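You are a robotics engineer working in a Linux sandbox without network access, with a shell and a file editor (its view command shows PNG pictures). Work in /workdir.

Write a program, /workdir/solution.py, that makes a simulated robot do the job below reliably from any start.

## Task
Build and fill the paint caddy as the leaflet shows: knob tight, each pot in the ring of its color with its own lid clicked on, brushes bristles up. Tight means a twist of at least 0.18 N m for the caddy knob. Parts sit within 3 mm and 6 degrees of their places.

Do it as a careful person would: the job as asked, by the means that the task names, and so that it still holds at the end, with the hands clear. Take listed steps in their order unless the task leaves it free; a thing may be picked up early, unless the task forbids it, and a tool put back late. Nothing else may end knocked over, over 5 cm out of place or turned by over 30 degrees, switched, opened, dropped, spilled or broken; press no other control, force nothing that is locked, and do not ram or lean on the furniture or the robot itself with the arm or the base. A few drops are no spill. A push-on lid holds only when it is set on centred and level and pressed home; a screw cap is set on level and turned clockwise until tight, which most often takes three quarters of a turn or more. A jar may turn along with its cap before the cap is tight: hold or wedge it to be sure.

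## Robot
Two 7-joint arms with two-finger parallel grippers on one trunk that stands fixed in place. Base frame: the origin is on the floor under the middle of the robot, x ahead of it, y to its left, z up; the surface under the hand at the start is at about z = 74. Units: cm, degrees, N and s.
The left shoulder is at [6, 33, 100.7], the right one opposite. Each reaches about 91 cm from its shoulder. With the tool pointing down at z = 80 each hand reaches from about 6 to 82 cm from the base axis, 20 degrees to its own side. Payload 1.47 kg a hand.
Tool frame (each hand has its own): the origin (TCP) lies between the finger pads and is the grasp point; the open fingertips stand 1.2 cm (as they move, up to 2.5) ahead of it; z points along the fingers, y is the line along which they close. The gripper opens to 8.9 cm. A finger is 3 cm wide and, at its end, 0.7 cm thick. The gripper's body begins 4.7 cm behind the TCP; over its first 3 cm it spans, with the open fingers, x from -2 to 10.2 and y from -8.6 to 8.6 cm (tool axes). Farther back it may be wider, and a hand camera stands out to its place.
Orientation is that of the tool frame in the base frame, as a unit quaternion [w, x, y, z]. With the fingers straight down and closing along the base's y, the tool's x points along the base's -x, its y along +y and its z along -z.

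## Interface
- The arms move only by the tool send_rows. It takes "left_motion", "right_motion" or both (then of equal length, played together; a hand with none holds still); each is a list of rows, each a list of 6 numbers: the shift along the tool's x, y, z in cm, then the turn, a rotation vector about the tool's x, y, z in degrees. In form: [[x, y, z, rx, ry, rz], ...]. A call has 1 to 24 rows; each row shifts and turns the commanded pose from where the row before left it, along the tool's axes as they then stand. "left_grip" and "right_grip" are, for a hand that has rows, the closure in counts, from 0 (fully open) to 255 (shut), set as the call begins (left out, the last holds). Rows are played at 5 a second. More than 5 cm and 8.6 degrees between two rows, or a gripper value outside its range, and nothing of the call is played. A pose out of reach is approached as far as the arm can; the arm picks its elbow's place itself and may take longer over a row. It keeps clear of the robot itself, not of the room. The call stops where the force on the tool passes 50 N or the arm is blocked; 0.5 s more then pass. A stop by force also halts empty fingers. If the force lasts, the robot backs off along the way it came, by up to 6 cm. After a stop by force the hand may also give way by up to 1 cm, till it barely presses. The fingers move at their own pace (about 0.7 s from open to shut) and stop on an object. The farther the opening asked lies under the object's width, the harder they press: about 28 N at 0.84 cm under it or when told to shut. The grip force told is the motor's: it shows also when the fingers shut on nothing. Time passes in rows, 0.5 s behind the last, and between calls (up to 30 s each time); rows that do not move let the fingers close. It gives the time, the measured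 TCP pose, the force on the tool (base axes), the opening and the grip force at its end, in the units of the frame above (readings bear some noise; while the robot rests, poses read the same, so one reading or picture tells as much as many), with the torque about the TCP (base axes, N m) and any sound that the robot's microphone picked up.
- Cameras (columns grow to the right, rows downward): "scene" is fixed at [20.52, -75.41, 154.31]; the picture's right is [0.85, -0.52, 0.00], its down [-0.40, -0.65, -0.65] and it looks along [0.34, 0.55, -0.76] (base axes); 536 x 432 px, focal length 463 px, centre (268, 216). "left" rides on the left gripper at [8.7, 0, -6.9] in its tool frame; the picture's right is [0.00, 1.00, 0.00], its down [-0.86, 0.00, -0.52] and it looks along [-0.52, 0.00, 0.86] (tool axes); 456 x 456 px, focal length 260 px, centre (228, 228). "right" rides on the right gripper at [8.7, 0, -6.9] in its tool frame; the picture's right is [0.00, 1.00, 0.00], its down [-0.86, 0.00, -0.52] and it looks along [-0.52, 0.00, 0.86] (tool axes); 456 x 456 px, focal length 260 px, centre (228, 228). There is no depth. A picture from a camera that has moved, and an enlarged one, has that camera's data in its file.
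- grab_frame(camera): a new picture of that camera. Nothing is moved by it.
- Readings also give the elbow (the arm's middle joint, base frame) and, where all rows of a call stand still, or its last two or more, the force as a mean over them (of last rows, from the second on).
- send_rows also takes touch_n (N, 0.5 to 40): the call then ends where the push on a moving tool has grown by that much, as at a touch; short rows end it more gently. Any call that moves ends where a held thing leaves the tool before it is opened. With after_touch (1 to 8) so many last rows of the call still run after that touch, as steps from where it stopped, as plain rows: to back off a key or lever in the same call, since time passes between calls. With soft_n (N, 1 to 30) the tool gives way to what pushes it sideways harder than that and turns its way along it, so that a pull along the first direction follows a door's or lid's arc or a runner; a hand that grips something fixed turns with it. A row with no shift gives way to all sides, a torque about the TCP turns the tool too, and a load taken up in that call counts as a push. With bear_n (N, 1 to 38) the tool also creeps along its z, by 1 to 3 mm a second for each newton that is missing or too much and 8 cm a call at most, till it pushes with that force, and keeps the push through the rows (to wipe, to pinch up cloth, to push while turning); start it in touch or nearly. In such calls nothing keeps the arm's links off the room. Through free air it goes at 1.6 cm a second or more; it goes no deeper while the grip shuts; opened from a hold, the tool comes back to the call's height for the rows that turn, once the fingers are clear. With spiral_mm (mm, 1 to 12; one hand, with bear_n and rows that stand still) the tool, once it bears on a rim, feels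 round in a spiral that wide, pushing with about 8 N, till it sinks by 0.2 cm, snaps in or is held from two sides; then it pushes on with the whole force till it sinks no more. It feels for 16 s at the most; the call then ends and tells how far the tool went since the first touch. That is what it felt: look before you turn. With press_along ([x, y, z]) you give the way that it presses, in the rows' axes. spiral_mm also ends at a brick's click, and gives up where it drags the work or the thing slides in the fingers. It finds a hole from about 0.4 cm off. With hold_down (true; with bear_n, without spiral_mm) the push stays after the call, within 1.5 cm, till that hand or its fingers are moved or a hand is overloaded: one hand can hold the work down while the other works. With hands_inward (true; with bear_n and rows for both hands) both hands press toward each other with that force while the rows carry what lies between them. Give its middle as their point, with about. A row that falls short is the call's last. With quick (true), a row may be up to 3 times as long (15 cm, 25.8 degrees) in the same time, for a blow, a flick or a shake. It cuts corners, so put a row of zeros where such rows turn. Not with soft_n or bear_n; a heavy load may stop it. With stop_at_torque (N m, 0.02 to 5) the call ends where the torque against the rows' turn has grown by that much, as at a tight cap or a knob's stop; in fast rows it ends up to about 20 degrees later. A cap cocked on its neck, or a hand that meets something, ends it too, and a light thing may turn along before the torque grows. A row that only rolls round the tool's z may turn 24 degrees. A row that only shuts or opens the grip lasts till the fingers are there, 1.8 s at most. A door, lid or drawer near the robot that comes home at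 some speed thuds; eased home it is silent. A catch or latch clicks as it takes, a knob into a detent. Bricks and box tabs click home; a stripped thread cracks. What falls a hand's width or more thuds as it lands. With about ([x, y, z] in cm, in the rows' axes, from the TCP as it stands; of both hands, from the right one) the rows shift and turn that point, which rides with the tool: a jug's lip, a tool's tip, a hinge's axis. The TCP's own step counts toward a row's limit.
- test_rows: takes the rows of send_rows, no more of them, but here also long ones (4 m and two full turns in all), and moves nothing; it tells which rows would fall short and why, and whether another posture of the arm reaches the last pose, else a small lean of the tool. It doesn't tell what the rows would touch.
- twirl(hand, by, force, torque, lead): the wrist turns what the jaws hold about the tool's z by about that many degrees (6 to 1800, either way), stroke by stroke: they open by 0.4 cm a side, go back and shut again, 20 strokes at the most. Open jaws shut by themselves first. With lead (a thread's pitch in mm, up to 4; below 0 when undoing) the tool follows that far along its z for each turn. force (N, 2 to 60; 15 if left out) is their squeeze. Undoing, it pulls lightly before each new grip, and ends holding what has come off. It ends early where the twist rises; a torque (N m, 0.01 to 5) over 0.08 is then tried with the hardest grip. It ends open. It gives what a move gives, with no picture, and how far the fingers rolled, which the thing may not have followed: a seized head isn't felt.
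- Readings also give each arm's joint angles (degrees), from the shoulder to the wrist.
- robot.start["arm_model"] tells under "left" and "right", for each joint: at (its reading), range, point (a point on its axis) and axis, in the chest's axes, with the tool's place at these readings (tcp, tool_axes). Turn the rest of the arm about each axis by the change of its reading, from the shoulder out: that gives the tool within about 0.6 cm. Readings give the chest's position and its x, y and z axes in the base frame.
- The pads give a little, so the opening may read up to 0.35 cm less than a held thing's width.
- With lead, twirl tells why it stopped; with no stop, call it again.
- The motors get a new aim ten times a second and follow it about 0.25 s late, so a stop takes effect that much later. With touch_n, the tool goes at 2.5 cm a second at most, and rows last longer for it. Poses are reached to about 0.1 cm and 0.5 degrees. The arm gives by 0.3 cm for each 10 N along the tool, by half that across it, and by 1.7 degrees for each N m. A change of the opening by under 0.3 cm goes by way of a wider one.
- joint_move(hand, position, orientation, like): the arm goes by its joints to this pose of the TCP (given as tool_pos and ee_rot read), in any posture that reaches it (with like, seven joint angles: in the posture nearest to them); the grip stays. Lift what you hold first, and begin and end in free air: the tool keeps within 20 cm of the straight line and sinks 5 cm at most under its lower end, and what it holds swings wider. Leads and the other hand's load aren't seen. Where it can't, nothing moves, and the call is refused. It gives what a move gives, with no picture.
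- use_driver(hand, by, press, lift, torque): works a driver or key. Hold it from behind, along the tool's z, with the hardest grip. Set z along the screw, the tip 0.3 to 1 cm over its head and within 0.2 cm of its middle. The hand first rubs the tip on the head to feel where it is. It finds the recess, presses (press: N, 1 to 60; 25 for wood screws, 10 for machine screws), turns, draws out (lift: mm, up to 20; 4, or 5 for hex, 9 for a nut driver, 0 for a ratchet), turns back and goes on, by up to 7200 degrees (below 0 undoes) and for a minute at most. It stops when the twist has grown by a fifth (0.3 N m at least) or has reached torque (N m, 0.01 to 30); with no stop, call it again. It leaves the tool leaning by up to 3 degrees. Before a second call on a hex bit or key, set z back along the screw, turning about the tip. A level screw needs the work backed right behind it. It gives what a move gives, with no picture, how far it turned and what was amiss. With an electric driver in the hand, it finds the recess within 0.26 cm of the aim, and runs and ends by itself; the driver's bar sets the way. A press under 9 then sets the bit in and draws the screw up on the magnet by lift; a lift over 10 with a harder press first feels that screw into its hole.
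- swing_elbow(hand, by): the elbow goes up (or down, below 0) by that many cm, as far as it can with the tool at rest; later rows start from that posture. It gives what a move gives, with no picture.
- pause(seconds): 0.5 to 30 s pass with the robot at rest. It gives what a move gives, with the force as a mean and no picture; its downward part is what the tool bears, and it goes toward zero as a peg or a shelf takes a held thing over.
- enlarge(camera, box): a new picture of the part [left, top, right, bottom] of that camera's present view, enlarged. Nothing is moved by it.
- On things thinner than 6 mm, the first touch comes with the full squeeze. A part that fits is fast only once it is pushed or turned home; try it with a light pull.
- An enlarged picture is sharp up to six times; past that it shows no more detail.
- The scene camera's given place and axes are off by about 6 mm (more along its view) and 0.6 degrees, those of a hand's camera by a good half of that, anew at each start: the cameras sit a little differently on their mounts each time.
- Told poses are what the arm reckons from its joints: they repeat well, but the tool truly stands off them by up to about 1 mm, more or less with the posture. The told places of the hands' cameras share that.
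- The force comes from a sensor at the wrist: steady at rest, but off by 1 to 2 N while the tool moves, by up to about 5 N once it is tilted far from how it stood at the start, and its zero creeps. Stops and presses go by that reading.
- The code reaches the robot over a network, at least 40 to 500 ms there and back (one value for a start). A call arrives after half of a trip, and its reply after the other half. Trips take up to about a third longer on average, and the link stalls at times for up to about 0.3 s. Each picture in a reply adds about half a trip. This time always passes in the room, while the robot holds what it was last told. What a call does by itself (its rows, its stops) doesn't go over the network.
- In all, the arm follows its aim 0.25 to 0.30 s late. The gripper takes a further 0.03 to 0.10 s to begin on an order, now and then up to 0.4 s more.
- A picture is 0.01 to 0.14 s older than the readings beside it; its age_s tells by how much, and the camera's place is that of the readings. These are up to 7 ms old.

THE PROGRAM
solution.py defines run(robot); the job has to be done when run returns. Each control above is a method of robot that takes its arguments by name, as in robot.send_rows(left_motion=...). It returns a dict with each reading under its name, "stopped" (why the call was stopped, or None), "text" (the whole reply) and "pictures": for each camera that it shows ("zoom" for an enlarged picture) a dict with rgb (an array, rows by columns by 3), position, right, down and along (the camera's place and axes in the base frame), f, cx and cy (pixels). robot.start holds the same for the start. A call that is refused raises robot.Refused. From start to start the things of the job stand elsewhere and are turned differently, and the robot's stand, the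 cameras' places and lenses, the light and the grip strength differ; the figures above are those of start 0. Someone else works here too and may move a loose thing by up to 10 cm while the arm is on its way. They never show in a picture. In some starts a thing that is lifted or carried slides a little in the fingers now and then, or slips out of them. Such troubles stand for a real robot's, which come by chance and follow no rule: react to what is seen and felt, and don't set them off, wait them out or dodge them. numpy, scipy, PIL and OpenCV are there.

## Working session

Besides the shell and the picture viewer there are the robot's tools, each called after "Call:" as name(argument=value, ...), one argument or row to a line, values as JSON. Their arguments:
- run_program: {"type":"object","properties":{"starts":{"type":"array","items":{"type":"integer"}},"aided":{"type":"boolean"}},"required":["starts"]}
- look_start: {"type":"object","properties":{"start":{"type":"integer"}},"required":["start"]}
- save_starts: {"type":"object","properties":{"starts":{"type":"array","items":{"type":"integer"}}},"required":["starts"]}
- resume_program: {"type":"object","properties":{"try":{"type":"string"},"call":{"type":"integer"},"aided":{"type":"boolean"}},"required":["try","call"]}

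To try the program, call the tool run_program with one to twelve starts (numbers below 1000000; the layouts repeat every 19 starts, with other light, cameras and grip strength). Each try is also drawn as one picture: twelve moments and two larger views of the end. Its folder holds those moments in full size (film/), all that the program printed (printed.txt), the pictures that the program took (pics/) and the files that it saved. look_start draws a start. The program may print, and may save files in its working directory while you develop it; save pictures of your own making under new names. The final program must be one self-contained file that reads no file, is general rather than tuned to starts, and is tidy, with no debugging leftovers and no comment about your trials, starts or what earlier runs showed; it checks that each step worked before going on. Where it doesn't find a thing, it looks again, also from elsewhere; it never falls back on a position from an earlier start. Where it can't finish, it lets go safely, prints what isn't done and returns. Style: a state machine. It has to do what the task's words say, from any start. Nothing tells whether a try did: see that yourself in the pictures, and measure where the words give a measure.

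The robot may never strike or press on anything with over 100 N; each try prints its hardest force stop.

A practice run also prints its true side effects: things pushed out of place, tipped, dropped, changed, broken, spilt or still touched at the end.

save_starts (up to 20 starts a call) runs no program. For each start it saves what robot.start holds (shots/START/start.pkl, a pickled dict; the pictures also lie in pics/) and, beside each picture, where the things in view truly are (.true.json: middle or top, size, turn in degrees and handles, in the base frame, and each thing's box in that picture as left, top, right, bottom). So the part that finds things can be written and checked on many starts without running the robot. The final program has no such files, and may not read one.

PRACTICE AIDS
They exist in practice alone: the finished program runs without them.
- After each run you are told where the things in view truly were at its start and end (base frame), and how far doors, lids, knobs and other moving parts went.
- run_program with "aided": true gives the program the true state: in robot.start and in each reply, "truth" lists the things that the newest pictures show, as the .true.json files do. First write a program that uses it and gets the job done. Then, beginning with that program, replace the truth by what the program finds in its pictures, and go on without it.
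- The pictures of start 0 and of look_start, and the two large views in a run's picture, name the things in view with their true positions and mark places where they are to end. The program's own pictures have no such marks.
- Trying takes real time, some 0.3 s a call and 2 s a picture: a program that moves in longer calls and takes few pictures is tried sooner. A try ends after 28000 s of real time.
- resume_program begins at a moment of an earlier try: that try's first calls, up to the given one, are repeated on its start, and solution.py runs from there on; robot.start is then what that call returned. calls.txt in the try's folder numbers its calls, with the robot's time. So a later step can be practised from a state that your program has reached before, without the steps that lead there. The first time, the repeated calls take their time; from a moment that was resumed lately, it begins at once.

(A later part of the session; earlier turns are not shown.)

Call:
run_program(
  starts=[166,167,168,169,170,171,172,173,174,175,176,177],
)

```text
start 166: the program ran to its end; ended at 675 s after 233 calls; force stops 0; side effects: none; picture: runs/032_start166/film.png
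truly, at the start (base frame, cm): caddy base middle [63.7, -3.1, 81.0], turned 79.0 degrees; red paint pot middle [76.2, 24.9, 75.9], turned 48.0 degrees; orange paint pot middle [48.0, -20.2, 75.9], turned 123.0 degrees; yellow paint pot middle [46.5, 14.0, 75.9], turned 173.0 degrees; green paint pot middle [54.5, 44.6, 75.9], turned 7.0 degrees; blue paint pot middle [56.3, 34.0, 75.9], turned -147.0 degrees; purple paint pot middle [70.7, 37.4, 75.9], turned -84.0 degrees; spacer tube middle [77.5, 12.8, 76.6], turned 167.0 degrees; brush holder middle [65.9, 22.2, 74.9], turned -110.0 degrees; carrying grip middle [66.3, 30.6, 76.0], turned 28.0 degrees; chubby brush middle [69.9, -24.4, 83.1], turned 80.0 degrees; chubby brush middle [68.9, -29.8, 83.1], turned 150.0 degrees; chubby brush middle [67.9, -35.3, 83.1], turned -140.0 degrees; chubby brush middle [66.9, -40.7, 83.1], turned -70.0 degrees; red pot lid middle [49.4, -39.9, 74.6], turned 151.0 degrees; orange pot lid middle [52.0, -29.6, 74.6], turned -52.0 degrees
truly, at the end (base frame, cm): caddy base middle [63.7, -3.1, 81.0], turned 79.0 degrees; red paint pot middle [76.2, 24.9, 75.9], turned 48.0 degrees; orange paint pot middle [48.0, -20.2, 75.9], turned 123.0 degrees; yellow paint pot middle [46.5, 14.0, 75.9], turned 173.0 degrees; green paint pot middle [54.5, 44.6, 75.9], turned 7.0 degrees; blue paint pot middle [56.3, 34.0, 75.9], turned -147.0 degrees; purple paint pot middle [70.7, 37.4, 75.9], turned -84.0 degrees; spacer tube middle [62.4, -0.1, 77.9], turned -47.0 degrees; brush holder middle [65.9, 22.2, 74.9], turned -110.0 degrees; chubby brush middle [69.9, -24.4, 83.1], turned 80.0 degrees; chubby brush middle [68.9, -29.8, 83.1], turned 150.0 degrees; chubby brush middle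 [67.9, -35.3, 83.1], turned -140.0 degrees; chubby brush middle [66.9, -40.7, 83.1], turned -70.0 degrees; red pot lid middle [49.4, -39.9, 74.6], turned 151.0 degrees; orange pot lid middle [52.0, -29.6, 74.6], turned -52.0 degrees; yellow pot lid middle [59.6, -28.7, 74.6], turned -118.0 degrees
Trouble: the left hand did not get where it was sent (stopped in row 13 (left hand): the held thing left the tool; the commanded pose is now the measured one)
Trouble: the left hand did not get where it was sent (stopped in row 8 (left hand): the held thing left the tool; the commanded pose is now the measured one)
Not done: the grey spacer is not found; not in place: grey spacer, black brush holder, brown carrying grip, gold knob, red pot, orange pot, yellow pot, green pot, blue pot, purple pot, red lid, orange lid, yellow lid, green lid, blue lid, purple lid, teal brush, teal brush, teal brush, teal brush

start 167: the program ran to its end; ended at 1296 s after 646 calls; force stops 0; side effects: none; picture: runs/032_start167/film.png
truly, at the start (base frame, cm): caddy base middle [67.3, -6.7, 81.0], turned -89.0 degrees; red paint pot middle [60.4, 19.4, 75.9], turned -113.0 degrees; orange paint pot middle [51.5, 3.5, 75.9], turned 154.0 degrees; yellow paint pot middle [89.5, 18.2, 75.9], turned 24.0 degrees; green paint pot middle [48.4, 30.1, 75.9], turned 119.0 degrees; blue paint pot middle [75.3, 20.1, 75.9], turned 73.0 degrees; purple paint pot middle [45.3, 13.1, 75.9], turned -54.0 degrees; spacer tube middle [83.4, -10.7, 76.6], turned 41.0 degrees; brush holder middle [73.2, 37.8, 74.9], turned 71.0 degrees; carrying grip middle [68.6, 7.7, 76.0], turned 119.0 degrees; chubby brush middle [70.3, -24.4, 83.1], turned 106.0 degrees; chubby brush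 middle [71.8, -29.7, 83.1], turned 176.0 degrees; chubby brush middle [73.3, -35.0, 83.1], turned -114.0 degrees; chubby brush middle [74.8, -40.3, 83.1], turned -44.0 degrees; red pot lid middle [43.4, -31.4, 74.6], turned -1.0 degrees; orange pot lid middle [84.4, -37.0, 74.6], turned 103.0 degrees
truly, at the end (base frame, cm): caddy base middle [67.3, -6.7, 81.0], turned -89.0 degrees; red paint pot middle [60.0, -6.8, 77.7], turned -129.0 degrees; orange paint pot middle [63.8, -13.1, 77.7], turned -144.0 degrees; green paint pot middle [74.6, -6.6, 77.7], turned 90.0 degrees; purple paint pot middle [63.6, -0.4, 77.7], turned -53.0 degrees; spacer tube middle [67.2, -6.8, 78.4], turned 101.0 degrees; brush holder middle [67.3, -6.7, 81.9], turned 90.0 degrees; carrying grip middle [67.3, -6.7, 84.8], turned 149.0 degrees; chubby brush middle [69.5, -4.4, 84.3], turned -162.0 degrees; chubby brush middle [69.6, -9.0, 84.3], turned 178.0 degrees; chubby brush middle [65.0, -4.6, 84.3], turned -124.0 degrees; chubby brush middle [65.0, -9.0, 84.3], turned 10.0 degrees; red pot lid middle [60.0, -6.8, 79.5], turned 111.0 degrees; orange pot lid middle [63.8, -13.1, 79.5], turned 171.0 degrees; yellow pot lid middle [71.0, -13.0, 79.5], turned 72.0 degrees; green pot lid middle [74.6, -6.6, 79.5], turned -9.0 degrees
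The caddy is built and filled.

start 168: the program ran to its end; ended at 1003 s after 547 calls; force stops 0; side effects: none; picture: runs/032_start168/film.png
truly, at the start (base frame, cm): caddy base middle [57.3, 4.0, 81.0], turned -93.0 degrees; red paint pot middle [80.5, 32.4, 75.9], turned 79.0 degrees; orange paint pot middle [36.7, 30.3, 75.9], turned -171.0 degrees; yellow paint pot middle [34.8, -4.2, 75.9], turned -150.0 degrees; green paint pot middle [43.4, 45.9, 75.9], turned 44.0 degrees; blue paint pot middle [56.6, 48.6, 75.9], turned 62.0 degrees; purple paint pot middle [43.3, 31.2, 75.9], turned -99.0 degrees; spacer tube middle [72.7, 4.9, 76.6], turned 170.0 degrees; brush holder middle [64.6, 25.9, 74.9], turned 153.0 degrees; carrying grip middle [56.7, 41.3, 76.0], turned 36.0 degrees; chubby brush middle [61.7, -15.8, 83.1], turned 88.0 degrees; chubby brush middle [61.5, -21.3, 83.1], turned 158.0 degrees; chubby brush middle [61.4, -26.8, 83.1], turned -132.0 degrees; chubby brush middle [61.2, -32.3, 83.1], turned -62.0 degrees; red pot lid middle [44.8, -28.0, 74.6], turned -176.0 degrees; orange pot lid middle [42.0, -3.9, 74.6], turned 179.0 degrees
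truly, at the end (base frame, cm): caddy base middle [57.3, 4.0, 81.0], turned -93.0 degrees; red paint pot middle [50.0, 4.5, 77.7], turned 45.0 degrees; orange paint pot middle [53.3, -2.0, 77.7], turned 43.0 degrees; green paint pot middle [64.6, 3.6, 77.7], turned 71.0 degrees; blue paint pot middle [61.3, 10.2, 77.7], turned -39.0 degrees; purple paint pot middle [54.0, 10.5, 77.7], turned -27.0 degrees; spacer tube middle [57.2, 4.1, 78.4], turned 163.0 degrees; brush holder middle [57.3, 4.0, 81.9], turned 87.0 degrees; carrying grip middle [57.4, 4.0, 84.8], turned 25.0 degrees; chubby brush middle [59.7, 6.2, 84.3], turned 72.0 degrees; chubby brush middle [59.4, 1.6, 84.3], turned 67.0 degrees; chubby brush middle [55.2, 6.4, 84.3], turned 121.0 degrees; chubby brush middle [55.0, 2.0, 84.3], turned -18.0 degrees; red pot lid middle [50.0, 4.5, 79.5], turned 173.0 degrees; orange pot lid middle [53.3, -2.0, 79.5], turned -154.0 degrees; yellow pot lid middle [60.6, -2.5, 79.5], turned 126.0 degrees
The caddy is built and filled.

start 169: the program ran to its end; ended at 1143 s after 601 calls; force stops 0; side effects: none; picture: runs/032_start169/film.png
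truly, at the start (base frame, cm): caddy base middle [66.3, -11.3, 81.0], turned 0.0 degrees; red paint pot middle [60.4, 7.1, 75.9], turned 142.0 degrees; orange paint pot middle [79.2, 28.7, 75.9], turned 83.0 degrees; yellow paint pot middle [78.9, 4.8, 75.9], turned 156.0 degrees; green paint pot middle [45.0, 5.6, 75.9], turned 49.0 degrees; blue paint pot middle [68.1, 12.6, 75.9], turned 99.0 degrees; purple paint pot middle [53.8, 23.6, 75.9], turned -98.0 degrees; spacer tube middle [54.7, 5.5, 76.6], turned 61.0 degrees; brush holder middle [66.7, 23.0, 74.9], turned 13.0 degrees; carrying grip middle [39.1, 15.8, 76.0], turned -68.0 degrees; chubby brush middle [66.7, -35.5, 83.1], turned 98.0 degrees; chubby brush middle [67.4, -40.9, 83.1], turned 168.0 degrees; chubby brush middle [68.1, -46.4, 83.1], turned -122.0 degrees; chubby brush middle [68.9, -51.8, 83.1], turned -52.0 degrees; red pot lid middle [34.0, -27.5, 74.6], turned -111.0 degrees; orange pot lid middle [53.6, -34.3, 74.6], turned -3.0 degrees
truly, at the end (base frame, cm): caddy base middle [66.3, -11.3, 81.0], turned 0.0 degrees; orange paint pot middle [72.7, -14.9, 77.7], turned 0.0 degrees; yellow paint pot middle [72.7, -7.6, 77.7], turned 141.0 degrees; green paint pot middle [66.3, -4.0, 77.7], turned 27.0 degrees; blue paint pot middle [60.0, -7.7, 77.7], turned 114.0 degrees; purple paint pot middle [60.1, -15.0, 77.7], turned -106.0 degrees; spacer tube middle [66.4, -11.3, 78.4], turned 90.0 degrees; brush holder middle [66.3, -11.3, 81.9], turned 90.0 degrees; carrying grip middle [66.4, -11.3, 84.8], turned -81.0 degrees; chubby brush middle [68.7, -9.0, 84.3], turned -164.0 degrees; chubby brush middle [68.7, -13.6, 84.3], turned 175.0 degrees; chubby brush middle [64.0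, -9.1, 84.3], turned -129.0 degrees; chubby brush middle [64.1, -13.5, 84.3], turned 9.0 degrees; red pot lid middle [66.4, -18.6, 79.5], turned 160.0 degrees; orange pot lid middle [72.7, -14.9, 79.5], turned -3.0 degrees; yellow pot lid middle [72.7, -7.6, 79.5], turned -65.0 degrees
The caddy is built and filled.

start 170: the program ran to its end; ended at 1022 s after 548 calls; force stops 0; side effects: none; picture: runs/032_start170/film.png
truly, at the start (base frame, cm): caddy base middle [59.1, 2.5, 81.0], turned -91.0 degrees; red paint pot middle [67.7, 52.1, 75.9], turned 24.0 degrees; orange paint pot middle [81.1, 25.8, 75.9], turned -164.0 degrees; yellow paint pot middle [41.0, 16.1, 75.9], turned 132.0 degrees; green paint pot middle [67.7, 19.2, 75.9], turned 92.0 degrees; blue paint pot middle [61.9, 34.1, 75.9], turned -1.0 degrees; purple paint pot middle [38.0, 43.4, 75.9], turned -43.0 degrees; spacer tube middle [59.5, 19.0, 76.6], turned -176.0 degrees; brush holder middle [38.6, 0.6, 74.9], turned 81.0 degrees; carrying grip middle [46.2, 22.6, 76.0], turned 130.0 degrees; chubby brush middle [63.8, -15.7, 83.1], turned 73.0 degrees; chubby brush middle [62.2, -21.0, 83.1], turned 143.0 degrees; chubby brush middle [60.6, -26.2, 83.1], turned -147.0 degrees; chubby brush middle [59.0, -31.5, 83.1], turned -77.0 degrees; red pot lid middle [51.5, -30.7, 74.6], turned -103.0 degrees; orange pot lid middle [37.5, -11.5, 74.6], turned 56.0 degrees
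truly, at the end (base frame, cm): caddy base middle [59.1, 2.5, 81.0], turned -91.0 degrees; red paint pot middle [51.8, 2.7, 77.7], turned -22.0 degrees; orange paint pot middle [55.4, -3.7, 77.7], turned -105.0 degrees; green paint pot middle [66.4, 2.4, 77.7], turned 76.0 degrees; blue paint pot middle [62.9, 8.8, 77.7], turned -85.0 degrees; purple paint pot middle [55.6, 9.0, 77.7], turned 9.0 degrees; spacer tube middle [59.1, 2.4, 78.4], turned 168.0 degrees; brush holder middle [59.1, 2.5, 81.9], turned -1.0 degrees; carrying grip middle [59.1, 2.5, 84.8], turned 98.0 degrees; chubby brush middle [61.4, 4.8, 84.3], turned 74.0 degrees; chubby brush middle [61.4, 0.2, 84.3], turned 69.0 degrees; chubby brush middle [56.9, 4.7, 84.3], turned 124.0 degrees; chubby brush middle [56.9, 0.3, 84.3], turned -38.0 degrees; red pot lid middle [51.8, 2.7, 79.5], turned -45.0 degrees; orange pot lid middle [55.4, -3.7, 79.5], turned 55.0 degrees; yellow pot lid middle [62.7, -3.8, 79.5], turned 110.0 degrees
The caddy is built and filled.

start 171: the program ran to its end; ended at 1039 s after 539 calls; force stops 0; side effects: none; picture: runs/032_start171/film.png
truly, at the start (base frame, cm): caddy base middle [60.5, -6.3, 81.0], turned -77.0 degrees; red paint pot middle [79.0, 26.1, 75.9], turned 150.0 degrees; orange paint pot middle [42.5, 34.7, 75.9], turned -114.0 degrees; yellow paint pot middle [36.9, -5.7, 75.9], turned -161.0 degrees; green paint pot middle [61.3, 15.1, 75.9], turned 85.0 degrees; blue paint pot middle [47.0, 10.6, 75.9], turned -38.0 degrees; purple paint pot middle [40.4, 24.6, 75.9], turned 172.0 degrees; spacer tube middle [43.2, 1.9, 76.6], turned 76.0 degrees; brush holder middle [69.5, 32.1, 74.9], turned 26.0 degrees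; carrying grip middle [49.9, 19.0, 76.0], turned 149.0 degrees; chubby brush middle [67.8, -25.9, 83.1], turned 94.0 degrees; chubby brush middle [68.2, -31.4, 83.1], turned 164.0 degrees; chubby brush middle [68.6, -36.9, 83.1], turned -126.0 degrees; chubby brush middle [69.0, -42.3, 83.1], turned -56.0 degrees; red pot lid middle [56.9, -47.5, 74.6], turned -115.0 degrees; orange pot lid middle [42.0, -25.3, 74.6], turned -164.0 degrees
truly, at the end (base frame, cm): caddy base middle [60.5, -6.3, 81.0], turned -77.0 degrees; red paint pot middle [53.5, -7.9, 77.7], turned 141.0 degrees; orange paint pot middle [58.5, -13.2, 77.7], turned 109.0 degrees; yellow paint pot middle [65.6, -11.5, 77.7], turned -118.0 degrees; green paint pot middle [67.7, -4.5, 77.7], turned -29.0 degrees; blue paint pot middle [62.6, 0.8, 77.7], turned -91.0 degrees; purple paint pot middle [55.6, -0.9, 77.7], turned -92.0 degrees; spacer tube middle [60.6, -6.3, 78.4], turned 85.0 degrees; brush holder middle [60.5, -6.3, 81.9], turned -77.0 degrees; carrying grip middle [60.5, -6.3, 84.8], turned 175.0 degrees; chubby brush middle [62.2, -3.5, 84.3], turned 104.0 degrees; chubby brush middle [63.3, -8.0, 84.3], turned 84.0 degrees; chubby brush middle [57.9, -4.6, 84.3], turned -116.0 degrees; chubby brush middle [58.8, -8.9, 84.3], turned 14.0 degrees; red pot lid middle [53.5, -7.9, 79.5], turned -117.0 degrees; orange pot lid middle [58.5, -13.2, 79.5], turned 112.0 degrees
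The caddy is built and filled.

start 172: the program ran to its end; ended at 1191 s after 573 calls; force stops 0; side effects: none; picture: runs/032_start172/film.png
truly, at the start (base frame, cm): caddy base middle [62.0, -2.0, 81.0], turned -90.0 degrees; red paint pot middle [51.6, 33.0, 75.9], turned 59.0 degrees; orange paint pot middle [49.0, 25.0, 75.9], turned 117.0 degrees; yellow paint pot middle [65.0, 45.2, 75.9], turned 62.0 degrees; green paint pot middle [64.5, 28.9, 75.9], turned 97.0 degrees; blue paint pot middle [73.0, 24.7, 75.9], turned 160.0 degrees; purple paint pot middle [46.4, 8.2, 75.9], turned 66.0 degrees; spacer tube middle [43.5, -6.7, 76.6], turned 17.0 degrees; brush holder middle [61.4, 15.0, 74.9], turned -31.0 degrees; carrying grip middle [49.9, 18.6, 76.0], turned 4.0 degrees; chubby brush middle [64.3, -19.1, 83.1], turned 97.0 degrees; chubby brush middle [65.0, -24.6, 83.1], turned 167.0 degrees; chubby brush middle [65.7, -30.0, 83.1], turned -123.0 degrees; chubby brush middle [66.4, -35.5, 83.1], turned -53.0 degrees; red pot lid middle [55.1, -21.4, 74.6], turned -41.0 degrees; orange pot lid middle [72.6, -46.2, 74.6], turned 64.0 degrees
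truly, at the end (base frame, cm): caddy base middle [62.0, -2.0, 81.0], turned -90.0 degrees; red paint pot middle [54.8, -2.0, 77.7], turned 28.0 degrees; orange paint pot middle [58.4, -8.3, 77.7], turned 49.0 degrees; green paint pot middle [69.3, -1.9, 77.7], turned 75.0 degrees; blue paint pot middle [65.7, 4.3, 77.7], turned 93.0 degrees; purple paint pot middle [58.4, 4.3, 77.7], turned -1.0 degrees; spacer tube middle [62.0, -2.0, 78.4], turned 9.0 degrees; brush holder middle [62.0, -2.0, 81.9], turned -90.0 degrees; carrying grip middle [62.0, -2.0, 84.8], turned 4.0 degrees; chubby brush middle [64.3, 0.3, 84.3], turned 74.0 degrees; chubby brush middle [64.2, -4.3, 84.3], turned 69.0 degrees; chubby brush middle [59.8, 0.3, 84.3], turned -131.0 degrees; chubby brush middle [59.8, -4.2, 84.3], turned -10.0 degrees; red pot lid middle [54.8, -2.0, 79.5], turned -56.0 degrees; orange pot lid middle [58.4, -8.3, 79.5], turned 169.0 degrees; yellow pot lid middle [65.7, -8.2, 79.5], turned 127.0 degrees
The caddy is built and filled.

start 173: the program ran to its end; ended at 1437 s after 697 calls; force stops 0; side effects: none; picture: runs/032_start173/film.png
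truly, at the start (base frame, cm): caddy base middle [62.0, -12.0, 81.0], turned -90.0 degrees; red paint pot middle [77.3, 35.8, 75.9], turned -151.0 degrees; orange paint pot middle [56.1, 6.1, 75.9], turned -2.0 degrees; yellow paint pot middle [68.9, 10.4, 75.9], turned 12.0 degrees; green paint pot middle [72.3, 16.7, 75.9], turned 174.0 degrees; blue paint pot middle [44.0, -2.4, 75.9], turned 20.0 degrees; purple paint pot middle [66.5, 25.6, 75.9], turned -67.0 degrees; spacer tube middle [58.9, 22.6, 76.6], turned -151.0 degrees; brush holder middle [33.2, 21.7, 74.9], turned 58.0 degrees; carrying grip middle [40.0, 6.1, 76.0], turned 50.0 degrees; chubby brush middle [70.9, -30.2, 83.1], turned 95.0 degrees; chubby brush middle [71.3, -35.6, 83.1], turned 165.0 degrees; chubby brush middle [71.7, -41.1, 83.1], turned -125.0 degrees; chubby brush middle [72.2, -46.6, 83.1], turned -55.0 degrees; red pot lid middle [40.9, -50.4, 74.6], turned 146.0 degrees; orange pot lid middle [50.5, -50.3, 74.6], turned -15.0 degrees
truly, at the end (base frame, cm): caddy base middle [62.0, -12.0, 81.0], turned -90.0 degrees; red paint pot middle [54.7, -11.9, 77.7], turned 179.0 degrees; orange paint pot middle [58.3, -18.2, 77.7], turned 61.0 degrees; green paint pot middle [69.3, -12.0, 77.7], turned 107.0 degrees; spacer tube middle [62.1, -12.0, 78.4], turned 144.0 degrees; brush holder middle [62.0, -12.0, 81.9], turned 90.0 degrees; carrying grip middle [62.1, -12.0, 84.8], turned 13.0 degrees; chubby brush middle [64.3, -9.7, 84.3], turned 90.0 degrees; chubby brush middle [64.2, -14.3, 84.3], turned 70.0 degrees; chubby brush middle [59.8, -9.7, 84.3], turned -129.0 degrees; chubby brush middle [59.7, -14.1, 84.3], turned 0.0 degrees; red pot lid middle [54.7,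 -11.9, 79.5], turned 130.0 degrees; orange pot lid middle [58.3, -18.2, 79.5], turned 98.0 degrees; yellow pot lid middle [65.6, -18.3, 79.5], turned -132.0 degrees; green pot lid middle [69.3, -12.0, 79.5], turned -86.0 degrees; blue pot lid middle [65.7, -5.7, 79.5], turned 107.0 degrees
Trouble: the right hand did not get where it was sent (stopped in row 15 (right hand): the held thing left the tool; the commanded pose is now the measured one)
Trouble: the left hand did not get where it was sent (stopped in row 16 (left hand): the held thing left the tool; the commanded pose is now the measured one)
The caddy is built and filled.

start 174: the program ran to its end; ended at 1198 s after 565 calls; force stops 0; side effects: none; picture: runs/032_start174/film.png
truly, at the start (base frame, cm): caddy base middle [61.4, -12.8, 81.0], turned -85.0 degrees; red paint pot middle [42.3, 21.7, 75.9], turned -146.0 degrees; orange paint pot middle [66.3, 13.3, 75.9], turned 86.0 degrees; yellow paint pot middle [70.6, 26.1, 75.9], turned 99.0 degrees; green paint pot middle [48.6, 14.4, 75.9], turned -158.0 degrees; blue paint pot middle [68.2, 1.5, 75.9], turned 179.0 degrees; purple paint pot middle [53.8, 3.4, 75.9], turned 6.0 degrees; spacer tube middle [42.7, -12.4, 76.6], turned 9.0 degrees; brush holder middle [76.5, 11.0, 74.9], turned -156.0 degrees; carrying grip middle [80.9, 19.1, 76.0], turned -57.0 degrees; chubby brush middle [71.8, -38.7, 83.1], turned 84.0 degrees; chubby brush middle [71.2, -44.2, 83.1], turned 154.0 degrees; chubby brush middle [70.6, -49.7, 83.1], turned -136.0 degrees; chubby brush middle [70.0, -55.2, 83.1], turned -66.0 degrees; red pot lid middle [62.7, -40.6, 74.6], turned -151.0 degrees; orange pot lid middle [39.6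, -51.7, 74.6], turned -154.0 degrees
truly, at the end (base frame, cm): caddy base middle [61.4, -12.9, 81.0], turned -85.0 degrees; red paint pot middle [54.2, -13.4, 77.7], turned 107.0 degrees; orange paint pot middle [58.4, -19.5, 77.7], turned 106.0 degrees; yellow paint pot middle [65.6, -18.8, 77.7], turned 97.0 degrees; green paint pot middle [68.7, -12.2, 77.7], turned -167.0 degrees; spacer tube middle [61.4, -12.9, 78.4], turned 6.0 degrees; brush holder middle [61.4, -12.8, 81.9], turned 95.0 degrees; carrying grip middle [61.4, -12.8, 84.8], turned -96.0 degrees; chubby brush middle [63.5, -10.3, 84.3], turned 95.0 degrees; chubby brush middle [63.9, -14.8, 84.3], turned 76.0 degrees; chubby brush middle [58.9, -10.8, 84.3], turned -124.0 degrees; chubby brush middle [59.4, -15.3, 84.3], turned 5.0 degrees; red pot lid middle [54.2, -13.4, 79.5], turned -169.0 degrees; orange pot lid middle [58.4, -19.5, 79.5], turned 174.0 degrees; yellow pot lid middle [65.6, -18.8, 79.5], turned -139.0 degrees; green pot lid middle [68.7, -12.2, 79.5], turned 143.0 degrees
The caddy is built and filled.

start 175: the program ran to its end; ended at 1260 s after 547 calls; force stops 0; side effects: none; picture: runs/032_start175/film.png
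truly, at the start (base frame, cm): caddy base middle [57.0, 3.0, 81.0], turned -90.0 degrees; red paint pot middle [54.2, 19.9, 75.9], turned 28.0 degrees; orange paint pot middle [51.2, 41.3, 75.9], turned -146.0 degrees; yellow paint pot middle [63.1, 34.0, 75.9], turned 179.0 degrees; green paint pot middle [33.1, 33.0, 75.9], turned 127.0 degrees; blue paint pot middle [42.0, 24.5, 75.9], turned -92.0 degrees; purple paint pot middle [61.4, 26.8, 75.9], turned -89.0 degrees; spacer tube middle [67.2, 44.1, 76.6], turned -176.0 degrees; brush holder middle [83.7, 30.4, 74.9], turned -141.0 degrees; carrying grip middle [42.3, 11.4, 76.0], turned -141.0 degrees; chubby brush middle [64.7, -16.2, 83.1], turned 94.0 degrees; chubby brush middle [65.2, -21.7, 83.1], turned 164.0 degrees; chubby brush middle [65.6, -27.1, 83.1], turned -126.0 degrees; chubby brush middle [66.0, -32.6, 83.1], turned -56.0 degrees; red pot lid middle [72.4, -0.5, 74.6], turned -24.0 degrees; orange pot lid middle [74.7, -30.8, 74.6], turned 48.0 degrees
truly, at the end (base frame, cm): caddy base middle [57.0, 3.0, 81.0], turned -90.0 degrees; red paint pot middle [49.7, 3.0, 77.7], turned 13.0 degrees; orange paint pot middle [53.4, -3.2, 77.7], turned 131.0 degrees; yellow paint pot middle [60.7, -3.2, 77.7], turned 89.0 degrees; green paint pot middle [64.3, 3.1, 77.7], turned 157.0 degrees; blue paint pot middle [60.7, 9.4, 77.7], turned -39.0 degrees; purple paint pot middle [53.4, 9.3, 77.7], turned -179.0 degrees; spacer tube middle [57.0, 3.1, 78.4], turned 155.0 degrees; brush holder middle [57.0, 3.0, 81.9], turned 180.0 degrees; carrying grip middle [57.0, 3.0, 84.8], turned -126.0 degrees; chubby brush middle [59.3, 5.3, 84.3], turned 90.0 degrees; chubby brush middle [59.3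, 0.7, 84.3], turned 70.0 degrees; chubby brush middle [54.8, 5.3, 84.3], turned -130.0 degrees; chubby brush middle [54.8, 0.9, 84.3], turned -8.0 degrees; red pot lid middle [49.7, 3.0, 79.5], turned -24.0 degrees; orange pot lid middle [53.4, -3.2, 79.5], turned 137.0 degrees
The caddy is built and filled.

start 176: the program ran to its end; ended at 1070 s after 565 calls; force stops 0; side effects: none; picture: runs/032_start176/film.png
truly, at the start (base frame, cm): caddy base middle [62.2, 0.8, 81.0], turned 5.0 degrees; red paint pot middle [61.8, 20.8, 75.9], turned -101.0 degrees; orange paint pot middle [38.4, 12.4, 75.9], turned -64.0 degrees; yellow paint pot middle [68.0, 16.2, 75.9], turned 14.0 degrees; green paint pot middle [53.6, 16.4, 75.9], turned 175.0 degrees; blue paint pot middle [29.8, 16.7, 75.9], turned -178.0 degrees; purple paint pot middle [61.7, 27.1, 75.9], turned 123.0 degrees; spacer tube middle [76.9, 34.4, 76.6], turned -90.0 degrees; brush holder middle [58.1, 43.3, 74.9], turned -80.0 degrees; carrying grip middle [45.4, 5.7, 76.0], turned -118.0 degrees; chubby brush middle [65.2, -18.1, 83.1], turned 92.0 degrees; chubby brush middle [65.5, -23.6, 83.1], turned 162.0 degrees; chubby brush middle [65.7, -29.1, 83.1], turned -128.0 degrees; chubby brush middle [65.9, -34.6, 83.1], turned -58.0 degrees; red pot lid middle [53.2, -15.3, 74.6], turned 92.0 degrees; orange pot lid middle [54.6, -22.3, 74.6], turned -169.0 degrees
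truly, at the end (base frame, cm): caddy base middle [62.1, 0.7, 81.0], turned 5.0 degrees; orange paint pot middle [68.8, -2.4, 77.7], turned -97.0 degrees; yellow paint pot middle [68.2, 4.9, 77.7], turned 26.0 degrees; blue paint pot middle [55.6, 3.9, 77.7], turned 127.0 degrees; purple paint pot middle [56.2, -3.4, 77.7], turned 120.0 degrees; spacer tube middle [62.2, 0.7, 78.4], turned -145.0 degrees; brush holder middle [62.2, 0.7, 81.9], turned -86.0 degrees; carrying grip middle [62.2, 0.7, 84.8], turned -86.0 degrees; chubby brush middle [64.3, 3.2, 84.3], turned 80.0 degrees; chubby brush middle [64.6, -1.4, 84.3], turned 76.0 degrees; chubby brush middle [59.8, 2.8, 84.3], turned -125.0 degrees; chubby brush middle [60.1, -1.6, 84.3], turned -3.0 degrees; red pot lid middle [62.8, -6.5, 79.5], turned 135.0 degrees; orange pot lid middle [68.8, -2.4, 79.5], turned -104.0 degrees; yellow pot lid middle [68.2, 4.9, 79.5], turned 42.0 degrees; green pot lid middle [61.5, 8.0, 79.5], turned 63.0 degrees
The caddy is built and filled.

start 177: the program ran to its end; ended at 1471 s after 719 calls; force stops 0; side effects: none; picture: runs/032_start177/film.png
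truly, at the start (base frame, cm): caddy base middle [60.2, -11.1, 81.0], turned -82.0 degrees; red paint pot middle [53.9, 5.4, 75.9], turned -41.0 degrees; orange paint pot middle [79.2, 18.0, 75.9], turned 134.0 degrees; yellow paint pot middle [51.6, 28.3, 75.9], turned -7.0 degrees; green paint pot middle [48.3, 13.4, 75.9], turned -76.0 degrees; blue paint pot middle [64.6, 31.3, 75.9], turned 88.0 degrees; purple paint pot middle [40.0, 25.8, 75.9], turned 157.0 degrees; spacer tube middle [39.7, -13.2, 76.6], turned 113.0 degrees; brush holder middle [39.2, 11.7, 74.9], turned -147.0 degrees; carrying grip middle [57.2, 24.6, 76.0], turned 87.0 degrees; chubby brush middle [64.0, -27.4, 83.1], turned 88.0 degrees; chubby brush middle [63.8, -32.9, 83.1], turned 158.0 degrees; chubby brush middle [63.6, -38.4, 83.1], turned -132.0 degrees; chubby brush middle [63.4, -43.9, 83.1], turned -62.0 degrees; red pot lid middle [42.4, -24.3, 74.6], turned -77.0 degrees; orange pot lid middle [75.6, -43.5, 74.6], turned -59.0 degrees
truly, at the end (base frame, cm): caddy base middle [60.2, -11.1, 81.0], turned -82.0 degrees; red paint pot middle [53.0, -12.1, 77.7], turned -41.0 degrees; orange paint pot middle [57.5, -17.8, 77.7], turned 141.0 degrees; yellow paint pot middle [64.8, -16.8, 77.7], turned 2.0 degrees; green paint pot middle [67.5, -10.0, 77.7], turned -143.0 degrees; spacer tube middle [60.2, -11.1, 78.4], turned 42.0 degrees; brush holder middle [60.2, -11.1, 81.9], turned -81.0 degrees; carrying grip middle [60.2, -11.1, 84.8], turned 72.0 degrees; chubby brush middle [62.2, -8.5, 84.3], turned 98.0 degrees; chubby brush middle [62.8, -13.1, 84.3], turned 86.0 degrees; chubby brush middle [57.7, -9.2, 84.3], turned -122.0 degrees; chubby brush middle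 [58.3, -13.6, 84.3], turned 1.0 degrees; red pot lid middle [53.0, -12.1, 79.5], turned -53.0 degrees; orange pot lid middle [57.5, -17.8, 79.5], turned -1.0 degrees; yellow pot lid middle [64.8, -16.8, 79.5], turned -21.0 degrees; green pot lid middle [67.5, -10.0, 79.5], turned -105.0 degrees
Trouble: the gold knob has slipped out
Trouble: the right hand did not get where it was sent (stopped in row 18 (right hand): the held thing left the tool; the commanded pose is now the measured one)
Trouble: the orange lid cannot be put in as it is held
The caddy is built and filled.
```

```bash
cd /workdir && md5sum solution.py keep/solution_032.py && ls runs | tail -15 && ls runs/032_start166 && ls runs/032_start166/pics | tail -40 && cat runs/032_start166/printed.txt
```

```text
96d964efd393417ef4a15d8332bc26e3  solution.py
96d964efd393417ef4a15d8332bc26e3  keep/solution_032.py
031_start163
031_start164
031_start165
032_start166
032_start167
032_start168
032_start169
032_start170
032_start171
032_start172
032_start173
032_start174
032_start175
032_start176
032_start177
calls.txt
film
film.png
pics
printed.txt
solution.py
181_zoom.json
181_zoom.png
184_zoom.json
184_zoom.png
191_zoom.json
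191_zoom.png
194_zoom.json
194_zoom.png
197_zoom.json
197_zoom.png
203_zoom.json
203_zoom.png
206_zoom.json
206_zoom.png
211_zoom.json
211_zoom.png
217_zoom.json
217_zoom.png
221_zoom.json
221_zoom.png
225_zoom.json
225_zoom.png
231_zoom.json
231_zoom.png
234_zoom.json
234_zoom.png
238_zoom.json
238_zoom.png
247_zoom.json
247_zoom.png
250_zoom.json
250_zoom.png
254_zoom.json
254_zoom.png
263_zoom.json
263_zoom.png
267_zoom.json
267_zoom.png
272_zoom.json
272_zoom.png
Trouble: the left hand did not get where it was sent (stopped in row 13 (left hand): the held thing left the tool; the commanded pose is now the measured one)
Trouble: the left hand did not get where it was sent (stopped in row 8 (left hand): the held thing left the tool; the commanded pose is now the measured one)
Not done: the grey spacer is not found; not in place: grey spacer, black brush holder, brown carrying grip, gold knob, red pot, orange pot, yellow pot, green pot, blue pot, purple pot, red lid, orange lid, yellow lid, green lid, blue lid, purple lid, teal brush, teal brush, teal brush, teal brush
```

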